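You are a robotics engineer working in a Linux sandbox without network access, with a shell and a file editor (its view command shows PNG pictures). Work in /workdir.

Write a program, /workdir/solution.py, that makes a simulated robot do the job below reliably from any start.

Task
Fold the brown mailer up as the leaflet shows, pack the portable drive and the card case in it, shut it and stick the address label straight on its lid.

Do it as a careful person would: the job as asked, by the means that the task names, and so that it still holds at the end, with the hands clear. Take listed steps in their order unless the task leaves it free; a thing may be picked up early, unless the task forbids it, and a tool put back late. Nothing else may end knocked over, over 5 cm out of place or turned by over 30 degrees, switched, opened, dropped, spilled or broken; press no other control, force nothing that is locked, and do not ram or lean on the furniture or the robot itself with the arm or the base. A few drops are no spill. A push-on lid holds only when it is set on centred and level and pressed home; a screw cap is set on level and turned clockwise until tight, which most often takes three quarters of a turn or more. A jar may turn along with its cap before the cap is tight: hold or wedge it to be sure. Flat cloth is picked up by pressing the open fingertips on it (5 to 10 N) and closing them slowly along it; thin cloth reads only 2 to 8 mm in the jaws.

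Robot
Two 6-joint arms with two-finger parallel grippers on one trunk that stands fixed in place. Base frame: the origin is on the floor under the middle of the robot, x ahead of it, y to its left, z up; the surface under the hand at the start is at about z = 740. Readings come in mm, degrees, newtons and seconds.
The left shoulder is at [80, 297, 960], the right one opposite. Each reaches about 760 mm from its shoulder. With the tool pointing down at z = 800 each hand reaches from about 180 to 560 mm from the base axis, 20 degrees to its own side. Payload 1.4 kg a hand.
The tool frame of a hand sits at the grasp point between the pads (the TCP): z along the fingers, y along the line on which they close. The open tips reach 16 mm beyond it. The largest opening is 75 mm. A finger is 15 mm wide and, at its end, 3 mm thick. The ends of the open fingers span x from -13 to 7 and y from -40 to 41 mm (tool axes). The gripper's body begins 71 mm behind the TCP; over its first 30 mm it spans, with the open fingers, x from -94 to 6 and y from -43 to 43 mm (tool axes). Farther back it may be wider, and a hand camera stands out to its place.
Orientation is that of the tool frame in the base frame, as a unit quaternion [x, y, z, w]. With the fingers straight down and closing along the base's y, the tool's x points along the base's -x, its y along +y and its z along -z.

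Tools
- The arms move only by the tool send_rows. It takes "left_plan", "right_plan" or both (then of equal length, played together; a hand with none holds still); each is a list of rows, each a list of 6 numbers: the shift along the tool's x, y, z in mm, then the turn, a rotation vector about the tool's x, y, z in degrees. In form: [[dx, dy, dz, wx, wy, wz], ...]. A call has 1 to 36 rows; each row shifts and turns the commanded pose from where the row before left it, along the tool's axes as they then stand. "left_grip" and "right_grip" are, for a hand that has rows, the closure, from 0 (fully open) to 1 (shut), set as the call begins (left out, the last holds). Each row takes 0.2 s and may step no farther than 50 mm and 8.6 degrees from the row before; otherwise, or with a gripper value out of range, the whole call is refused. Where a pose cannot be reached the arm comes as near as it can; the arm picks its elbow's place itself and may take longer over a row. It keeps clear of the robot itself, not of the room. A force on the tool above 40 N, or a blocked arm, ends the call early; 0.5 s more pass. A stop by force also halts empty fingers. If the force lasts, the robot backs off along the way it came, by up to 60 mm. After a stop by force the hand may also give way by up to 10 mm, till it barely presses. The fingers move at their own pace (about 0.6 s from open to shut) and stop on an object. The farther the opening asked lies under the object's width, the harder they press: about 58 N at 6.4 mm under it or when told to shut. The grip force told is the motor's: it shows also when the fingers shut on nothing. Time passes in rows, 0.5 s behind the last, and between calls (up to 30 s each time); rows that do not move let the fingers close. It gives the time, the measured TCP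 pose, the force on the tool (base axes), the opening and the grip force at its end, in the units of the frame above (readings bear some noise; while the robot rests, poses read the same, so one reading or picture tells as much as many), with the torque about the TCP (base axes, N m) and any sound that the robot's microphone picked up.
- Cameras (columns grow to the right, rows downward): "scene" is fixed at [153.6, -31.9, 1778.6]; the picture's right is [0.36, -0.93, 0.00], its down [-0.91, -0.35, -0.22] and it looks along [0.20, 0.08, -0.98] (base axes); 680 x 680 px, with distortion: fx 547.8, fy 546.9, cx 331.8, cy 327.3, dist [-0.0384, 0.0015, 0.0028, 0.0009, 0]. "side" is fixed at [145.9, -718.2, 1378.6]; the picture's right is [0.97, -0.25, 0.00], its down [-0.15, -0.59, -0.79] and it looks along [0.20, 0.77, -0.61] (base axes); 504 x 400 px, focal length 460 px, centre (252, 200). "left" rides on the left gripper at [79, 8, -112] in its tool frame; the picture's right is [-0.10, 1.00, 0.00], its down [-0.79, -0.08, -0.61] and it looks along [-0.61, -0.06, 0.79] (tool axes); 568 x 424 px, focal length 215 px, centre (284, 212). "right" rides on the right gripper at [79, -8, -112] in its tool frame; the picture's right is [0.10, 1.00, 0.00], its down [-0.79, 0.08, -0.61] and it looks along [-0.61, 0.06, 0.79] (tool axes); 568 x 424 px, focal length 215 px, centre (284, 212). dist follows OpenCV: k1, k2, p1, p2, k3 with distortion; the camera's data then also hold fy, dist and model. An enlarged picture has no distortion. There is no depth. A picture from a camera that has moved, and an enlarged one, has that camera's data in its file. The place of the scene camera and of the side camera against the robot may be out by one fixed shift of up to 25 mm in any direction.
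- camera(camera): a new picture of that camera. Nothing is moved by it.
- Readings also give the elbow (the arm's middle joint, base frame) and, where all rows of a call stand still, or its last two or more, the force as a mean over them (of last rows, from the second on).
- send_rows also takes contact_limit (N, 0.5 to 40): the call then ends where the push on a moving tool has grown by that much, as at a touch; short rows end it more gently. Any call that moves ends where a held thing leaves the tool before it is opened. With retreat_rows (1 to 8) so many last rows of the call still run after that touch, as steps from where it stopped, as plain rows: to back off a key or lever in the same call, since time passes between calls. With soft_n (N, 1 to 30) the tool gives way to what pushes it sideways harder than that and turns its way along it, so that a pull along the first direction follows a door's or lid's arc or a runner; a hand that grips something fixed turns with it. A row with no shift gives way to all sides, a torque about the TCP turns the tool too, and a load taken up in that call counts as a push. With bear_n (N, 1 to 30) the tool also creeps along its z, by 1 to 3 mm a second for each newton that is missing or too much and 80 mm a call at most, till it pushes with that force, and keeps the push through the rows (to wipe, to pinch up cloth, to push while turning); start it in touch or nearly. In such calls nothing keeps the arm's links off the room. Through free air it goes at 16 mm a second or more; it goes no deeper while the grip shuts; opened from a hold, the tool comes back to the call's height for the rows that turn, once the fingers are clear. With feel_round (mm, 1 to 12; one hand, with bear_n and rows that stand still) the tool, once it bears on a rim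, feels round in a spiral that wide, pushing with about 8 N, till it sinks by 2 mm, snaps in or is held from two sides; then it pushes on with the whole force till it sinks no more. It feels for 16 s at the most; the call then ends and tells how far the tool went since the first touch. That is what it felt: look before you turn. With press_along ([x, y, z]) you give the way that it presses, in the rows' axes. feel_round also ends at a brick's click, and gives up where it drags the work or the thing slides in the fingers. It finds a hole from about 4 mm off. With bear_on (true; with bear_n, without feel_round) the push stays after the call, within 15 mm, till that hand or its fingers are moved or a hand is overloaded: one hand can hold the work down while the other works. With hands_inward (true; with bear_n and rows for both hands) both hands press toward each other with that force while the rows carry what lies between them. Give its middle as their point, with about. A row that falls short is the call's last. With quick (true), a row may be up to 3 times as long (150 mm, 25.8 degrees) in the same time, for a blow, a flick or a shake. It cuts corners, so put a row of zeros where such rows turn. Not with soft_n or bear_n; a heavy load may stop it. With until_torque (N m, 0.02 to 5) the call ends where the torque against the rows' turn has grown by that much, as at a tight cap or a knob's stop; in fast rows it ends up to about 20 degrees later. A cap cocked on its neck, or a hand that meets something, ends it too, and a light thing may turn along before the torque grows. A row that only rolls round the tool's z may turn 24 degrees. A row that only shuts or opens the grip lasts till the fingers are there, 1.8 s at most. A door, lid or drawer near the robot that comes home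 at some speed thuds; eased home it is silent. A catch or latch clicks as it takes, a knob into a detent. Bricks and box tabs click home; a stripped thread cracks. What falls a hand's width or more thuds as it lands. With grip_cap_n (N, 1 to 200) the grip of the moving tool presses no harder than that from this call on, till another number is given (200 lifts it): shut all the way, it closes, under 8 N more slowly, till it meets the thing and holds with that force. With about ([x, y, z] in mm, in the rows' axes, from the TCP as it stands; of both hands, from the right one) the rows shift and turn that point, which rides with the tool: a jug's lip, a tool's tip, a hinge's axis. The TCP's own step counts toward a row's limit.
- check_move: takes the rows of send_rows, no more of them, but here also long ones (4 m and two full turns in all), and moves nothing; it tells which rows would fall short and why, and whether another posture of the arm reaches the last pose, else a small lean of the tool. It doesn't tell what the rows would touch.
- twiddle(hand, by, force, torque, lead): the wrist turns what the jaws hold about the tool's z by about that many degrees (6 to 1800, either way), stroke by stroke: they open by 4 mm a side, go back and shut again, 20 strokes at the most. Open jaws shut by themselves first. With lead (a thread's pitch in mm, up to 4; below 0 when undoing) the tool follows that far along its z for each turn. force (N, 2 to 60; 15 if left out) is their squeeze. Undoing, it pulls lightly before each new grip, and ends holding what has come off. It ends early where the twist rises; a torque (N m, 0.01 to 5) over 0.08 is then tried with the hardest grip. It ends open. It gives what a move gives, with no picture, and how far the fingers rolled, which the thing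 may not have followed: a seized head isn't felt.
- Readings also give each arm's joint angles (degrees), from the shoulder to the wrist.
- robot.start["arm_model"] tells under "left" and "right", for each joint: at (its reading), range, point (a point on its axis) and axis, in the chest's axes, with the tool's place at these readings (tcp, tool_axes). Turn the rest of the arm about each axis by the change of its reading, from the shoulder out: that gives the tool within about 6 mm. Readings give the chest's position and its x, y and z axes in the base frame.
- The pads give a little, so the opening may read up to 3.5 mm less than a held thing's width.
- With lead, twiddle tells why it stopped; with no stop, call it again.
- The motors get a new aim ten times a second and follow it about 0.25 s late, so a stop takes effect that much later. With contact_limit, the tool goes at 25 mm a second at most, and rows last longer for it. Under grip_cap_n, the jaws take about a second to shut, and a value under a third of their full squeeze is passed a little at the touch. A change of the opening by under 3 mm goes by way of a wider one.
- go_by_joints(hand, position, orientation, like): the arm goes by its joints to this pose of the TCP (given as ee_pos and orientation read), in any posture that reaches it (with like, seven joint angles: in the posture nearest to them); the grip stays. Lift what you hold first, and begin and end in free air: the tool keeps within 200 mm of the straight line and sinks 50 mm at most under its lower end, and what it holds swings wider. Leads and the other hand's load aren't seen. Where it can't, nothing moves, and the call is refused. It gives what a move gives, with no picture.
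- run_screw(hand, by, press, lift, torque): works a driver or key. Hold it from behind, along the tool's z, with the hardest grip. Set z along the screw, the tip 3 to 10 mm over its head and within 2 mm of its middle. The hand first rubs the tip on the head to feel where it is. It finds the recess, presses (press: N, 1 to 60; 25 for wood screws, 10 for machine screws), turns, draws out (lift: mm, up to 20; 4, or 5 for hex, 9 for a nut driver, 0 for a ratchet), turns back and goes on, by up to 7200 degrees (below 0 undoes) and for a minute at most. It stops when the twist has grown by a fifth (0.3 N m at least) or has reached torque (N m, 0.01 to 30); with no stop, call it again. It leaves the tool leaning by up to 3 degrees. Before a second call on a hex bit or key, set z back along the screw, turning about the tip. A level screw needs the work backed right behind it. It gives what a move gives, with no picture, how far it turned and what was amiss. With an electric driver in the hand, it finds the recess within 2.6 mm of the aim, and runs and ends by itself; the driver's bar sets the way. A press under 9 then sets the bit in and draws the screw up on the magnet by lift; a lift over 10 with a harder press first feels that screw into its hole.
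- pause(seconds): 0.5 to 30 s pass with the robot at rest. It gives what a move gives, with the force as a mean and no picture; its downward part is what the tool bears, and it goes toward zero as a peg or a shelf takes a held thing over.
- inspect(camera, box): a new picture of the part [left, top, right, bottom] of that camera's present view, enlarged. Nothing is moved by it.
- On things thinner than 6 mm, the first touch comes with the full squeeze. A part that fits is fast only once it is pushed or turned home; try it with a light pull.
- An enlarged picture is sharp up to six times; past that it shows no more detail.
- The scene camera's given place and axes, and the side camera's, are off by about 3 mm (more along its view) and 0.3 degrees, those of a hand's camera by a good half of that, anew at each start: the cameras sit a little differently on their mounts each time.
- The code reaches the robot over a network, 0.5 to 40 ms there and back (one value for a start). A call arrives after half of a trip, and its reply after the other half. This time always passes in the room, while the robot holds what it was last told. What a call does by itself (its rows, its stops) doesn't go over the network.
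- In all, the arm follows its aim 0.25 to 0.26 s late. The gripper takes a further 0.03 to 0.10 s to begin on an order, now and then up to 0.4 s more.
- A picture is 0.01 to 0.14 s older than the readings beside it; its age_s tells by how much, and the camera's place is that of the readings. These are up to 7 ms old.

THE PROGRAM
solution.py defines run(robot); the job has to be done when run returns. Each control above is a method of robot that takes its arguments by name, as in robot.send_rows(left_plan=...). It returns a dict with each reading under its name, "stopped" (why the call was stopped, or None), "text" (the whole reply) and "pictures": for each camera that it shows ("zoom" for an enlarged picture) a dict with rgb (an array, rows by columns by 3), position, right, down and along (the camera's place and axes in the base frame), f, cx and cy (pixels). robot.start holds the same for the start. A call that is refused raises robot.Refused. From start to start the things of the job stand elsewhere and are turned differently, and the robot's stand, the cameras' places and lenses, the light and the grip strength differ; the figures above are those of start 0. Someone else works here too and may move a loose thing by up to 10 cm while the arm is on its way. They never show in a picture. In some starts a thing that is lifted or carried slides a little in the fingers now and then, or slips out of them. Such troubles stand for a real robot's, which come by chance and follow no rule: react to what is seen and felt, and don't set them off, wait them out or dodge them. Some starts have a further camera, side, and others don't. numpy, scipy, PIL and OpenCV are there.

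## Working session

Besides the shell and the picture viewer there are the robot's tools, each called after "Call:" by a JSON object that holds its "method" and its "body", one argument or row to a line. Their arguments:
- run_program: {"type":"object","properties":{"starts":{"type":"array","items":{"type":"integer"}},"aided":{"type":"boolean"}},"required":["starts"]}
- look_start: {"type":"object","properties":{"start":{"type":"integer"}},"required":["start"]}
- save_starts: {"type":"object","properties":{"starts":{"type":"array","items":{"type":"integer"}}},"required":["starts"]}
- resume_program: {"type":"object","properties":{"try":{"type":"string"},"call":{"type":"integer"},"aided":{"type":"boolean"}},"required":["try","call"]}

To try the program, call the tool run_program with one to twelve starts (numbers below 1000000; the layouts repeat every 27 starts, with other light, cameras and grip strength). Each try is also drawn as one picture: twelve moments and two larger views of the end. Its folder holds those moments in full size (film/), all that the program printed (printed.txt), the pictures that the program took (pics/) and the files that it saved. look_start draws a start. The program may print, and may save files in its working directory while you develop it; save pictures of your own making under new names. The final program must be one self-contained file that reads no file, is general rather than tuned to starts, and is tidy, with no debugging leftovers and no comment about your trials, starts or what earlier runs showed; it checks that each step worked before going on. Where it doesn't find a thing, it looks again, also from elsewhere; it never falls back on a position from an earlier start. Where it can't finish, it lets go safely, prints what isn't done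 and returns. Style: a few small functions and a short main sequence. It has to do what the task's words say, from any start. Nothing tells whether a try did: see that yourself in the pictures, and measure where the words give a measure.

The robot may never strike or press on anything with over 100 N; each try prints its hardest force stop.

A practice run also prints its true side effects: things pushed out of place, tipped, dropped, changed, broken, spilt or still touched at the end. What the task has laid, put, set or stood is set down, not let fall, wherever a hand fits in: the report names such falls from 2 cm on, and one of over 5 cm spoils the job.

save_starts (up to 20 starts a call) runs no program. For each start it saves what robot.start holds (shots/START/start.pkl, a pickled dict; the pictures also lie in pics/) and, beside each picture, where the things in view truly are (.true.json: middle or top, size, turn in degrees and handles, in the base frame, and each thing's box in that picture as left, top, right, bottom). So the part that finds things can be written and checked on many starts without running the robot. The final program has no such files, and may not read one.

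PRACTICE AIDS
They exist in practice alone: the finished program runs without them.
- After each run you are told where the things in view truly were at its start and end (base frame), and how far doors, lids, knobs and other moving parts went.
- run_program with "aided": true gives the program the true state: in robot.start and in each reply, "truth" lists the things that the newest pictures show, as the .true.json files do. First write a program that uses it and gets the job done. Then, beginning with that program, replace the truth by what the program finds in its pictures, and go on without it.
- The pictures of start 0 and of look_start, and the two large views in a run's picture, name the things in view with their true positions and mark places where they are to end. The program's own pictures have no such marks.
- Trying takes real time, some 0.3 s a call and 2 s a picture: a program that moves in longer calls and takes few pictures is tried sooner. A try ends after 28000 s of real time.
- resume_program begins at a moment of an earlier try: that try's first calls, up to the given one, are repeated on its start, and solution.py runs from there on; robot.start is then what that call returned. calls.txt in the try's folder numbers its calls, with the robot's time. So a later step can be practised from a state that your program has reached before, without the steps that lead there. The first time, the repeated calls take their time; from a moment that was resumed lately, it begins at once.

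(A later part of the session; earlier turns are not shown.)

View /workdir/m.png

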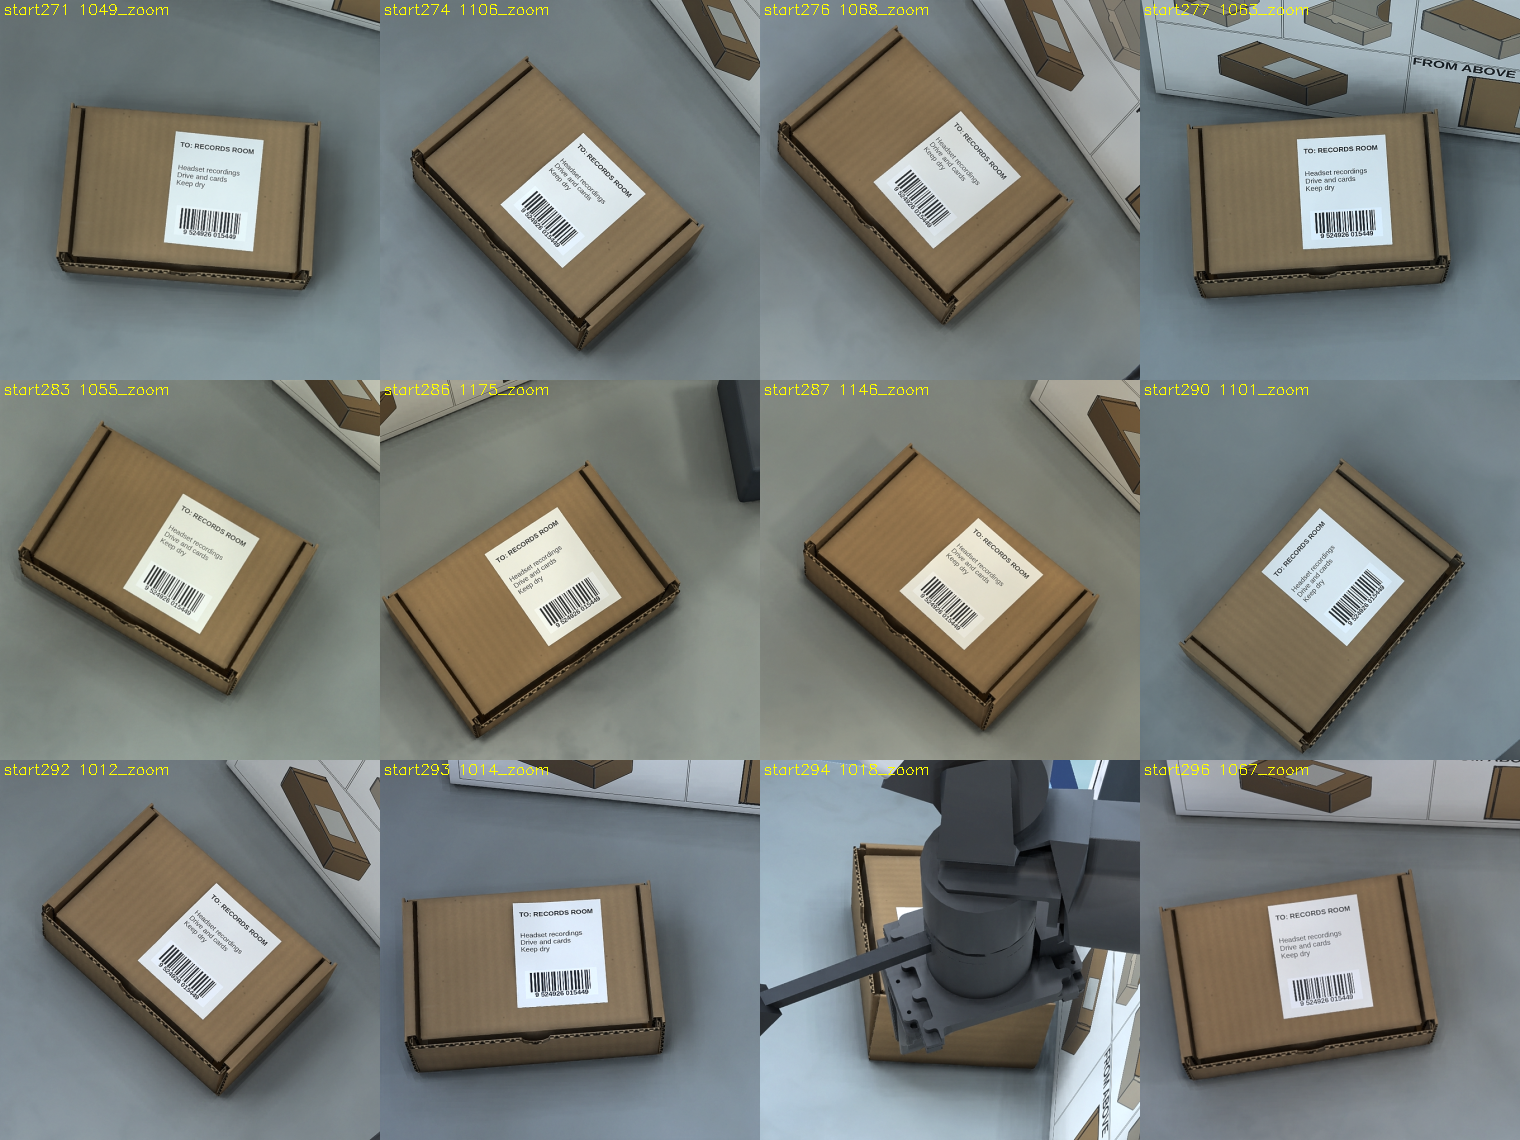

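View /workdir/m2.png

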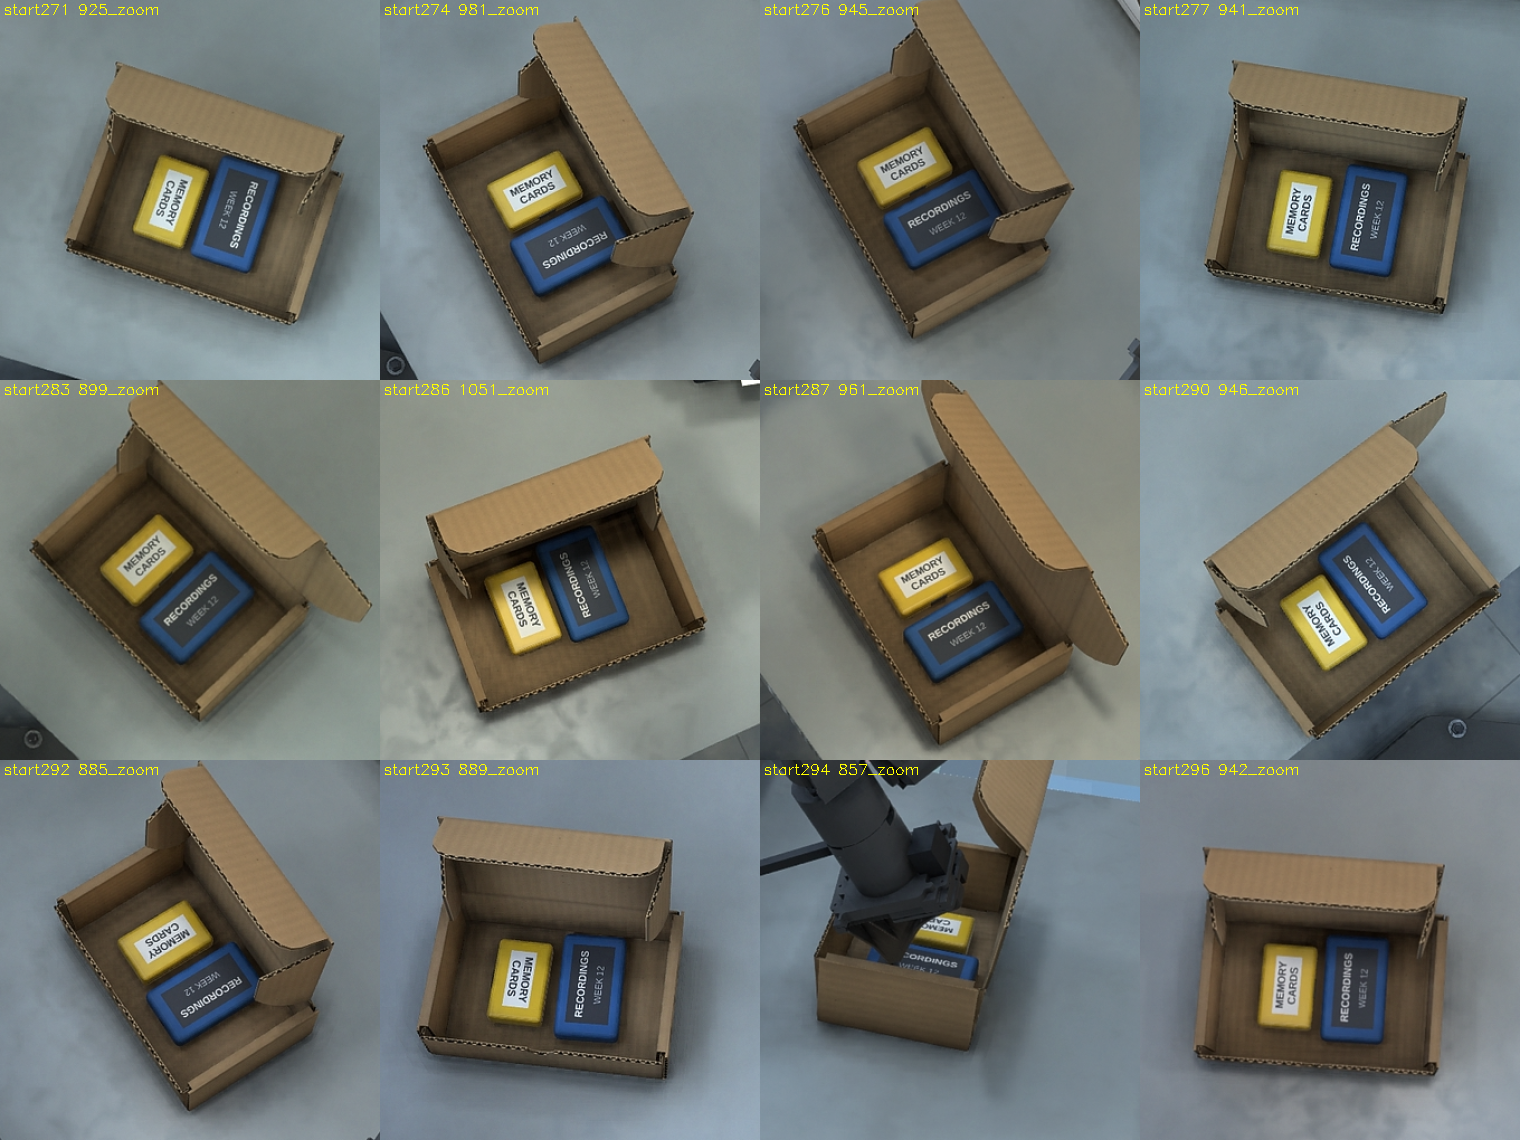

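View /workdir/runs/096_start294/film.png

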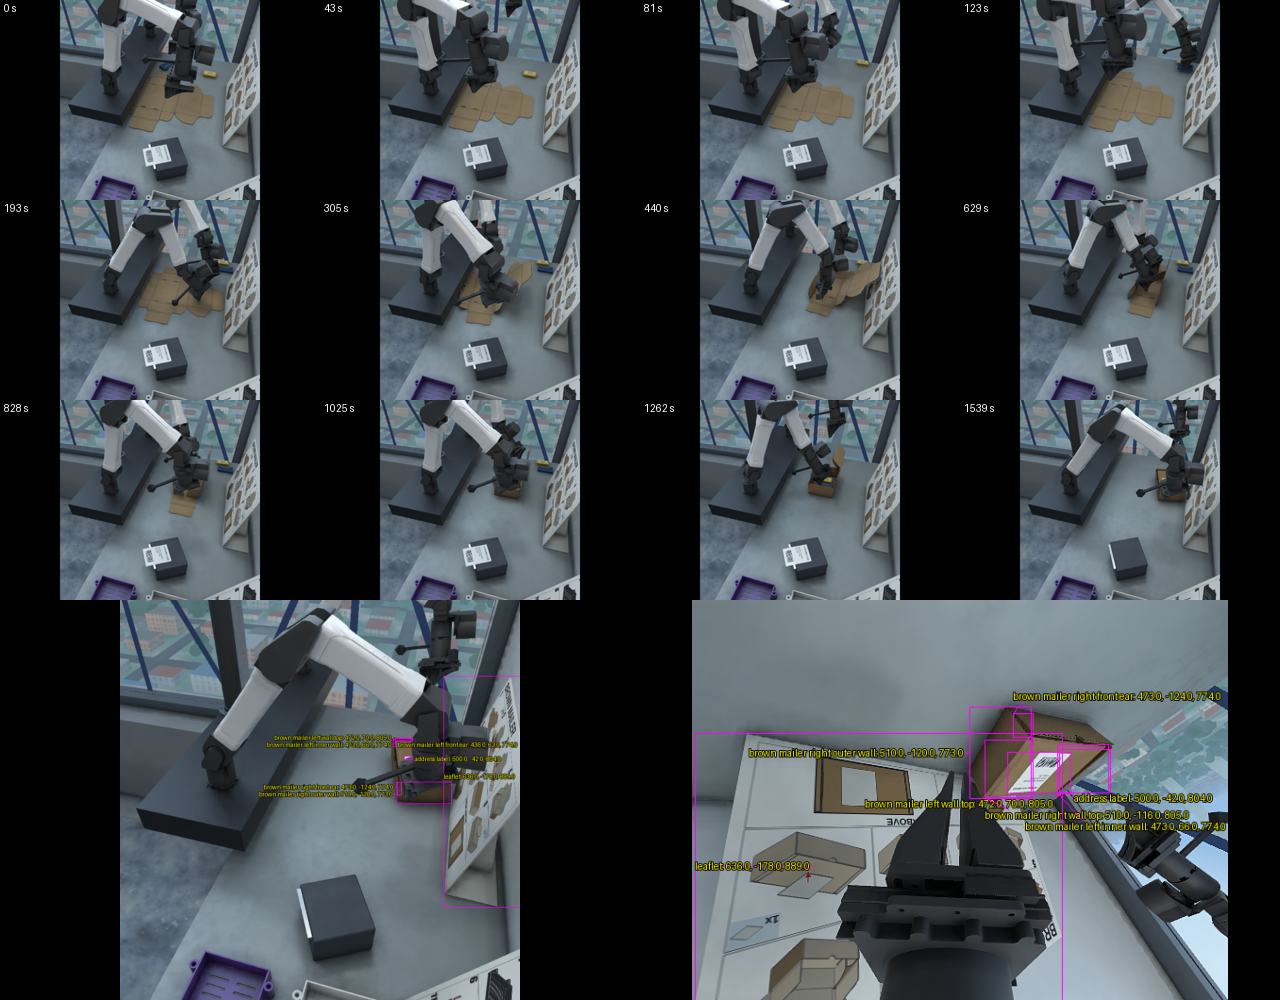

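```bash
cd /workdir && ls runs/096_start294/pics | grep png | tail -6; ls runs/096_start294/film; cmp solution.py final_096.py && echo unchanged
```

```text
950_zoom.png
955_left.png
956_right.png
957_zoom.png
959_right.png
966_right.png
00_0s.png
01_43s.png
02_81s.png
03_123s.png
04_193s.png
05_305s.png
06_440s.png
07_629s.png
08_828s.png
09_1025s.png
10_1262s.png
11_1539s.png
unchanged
```

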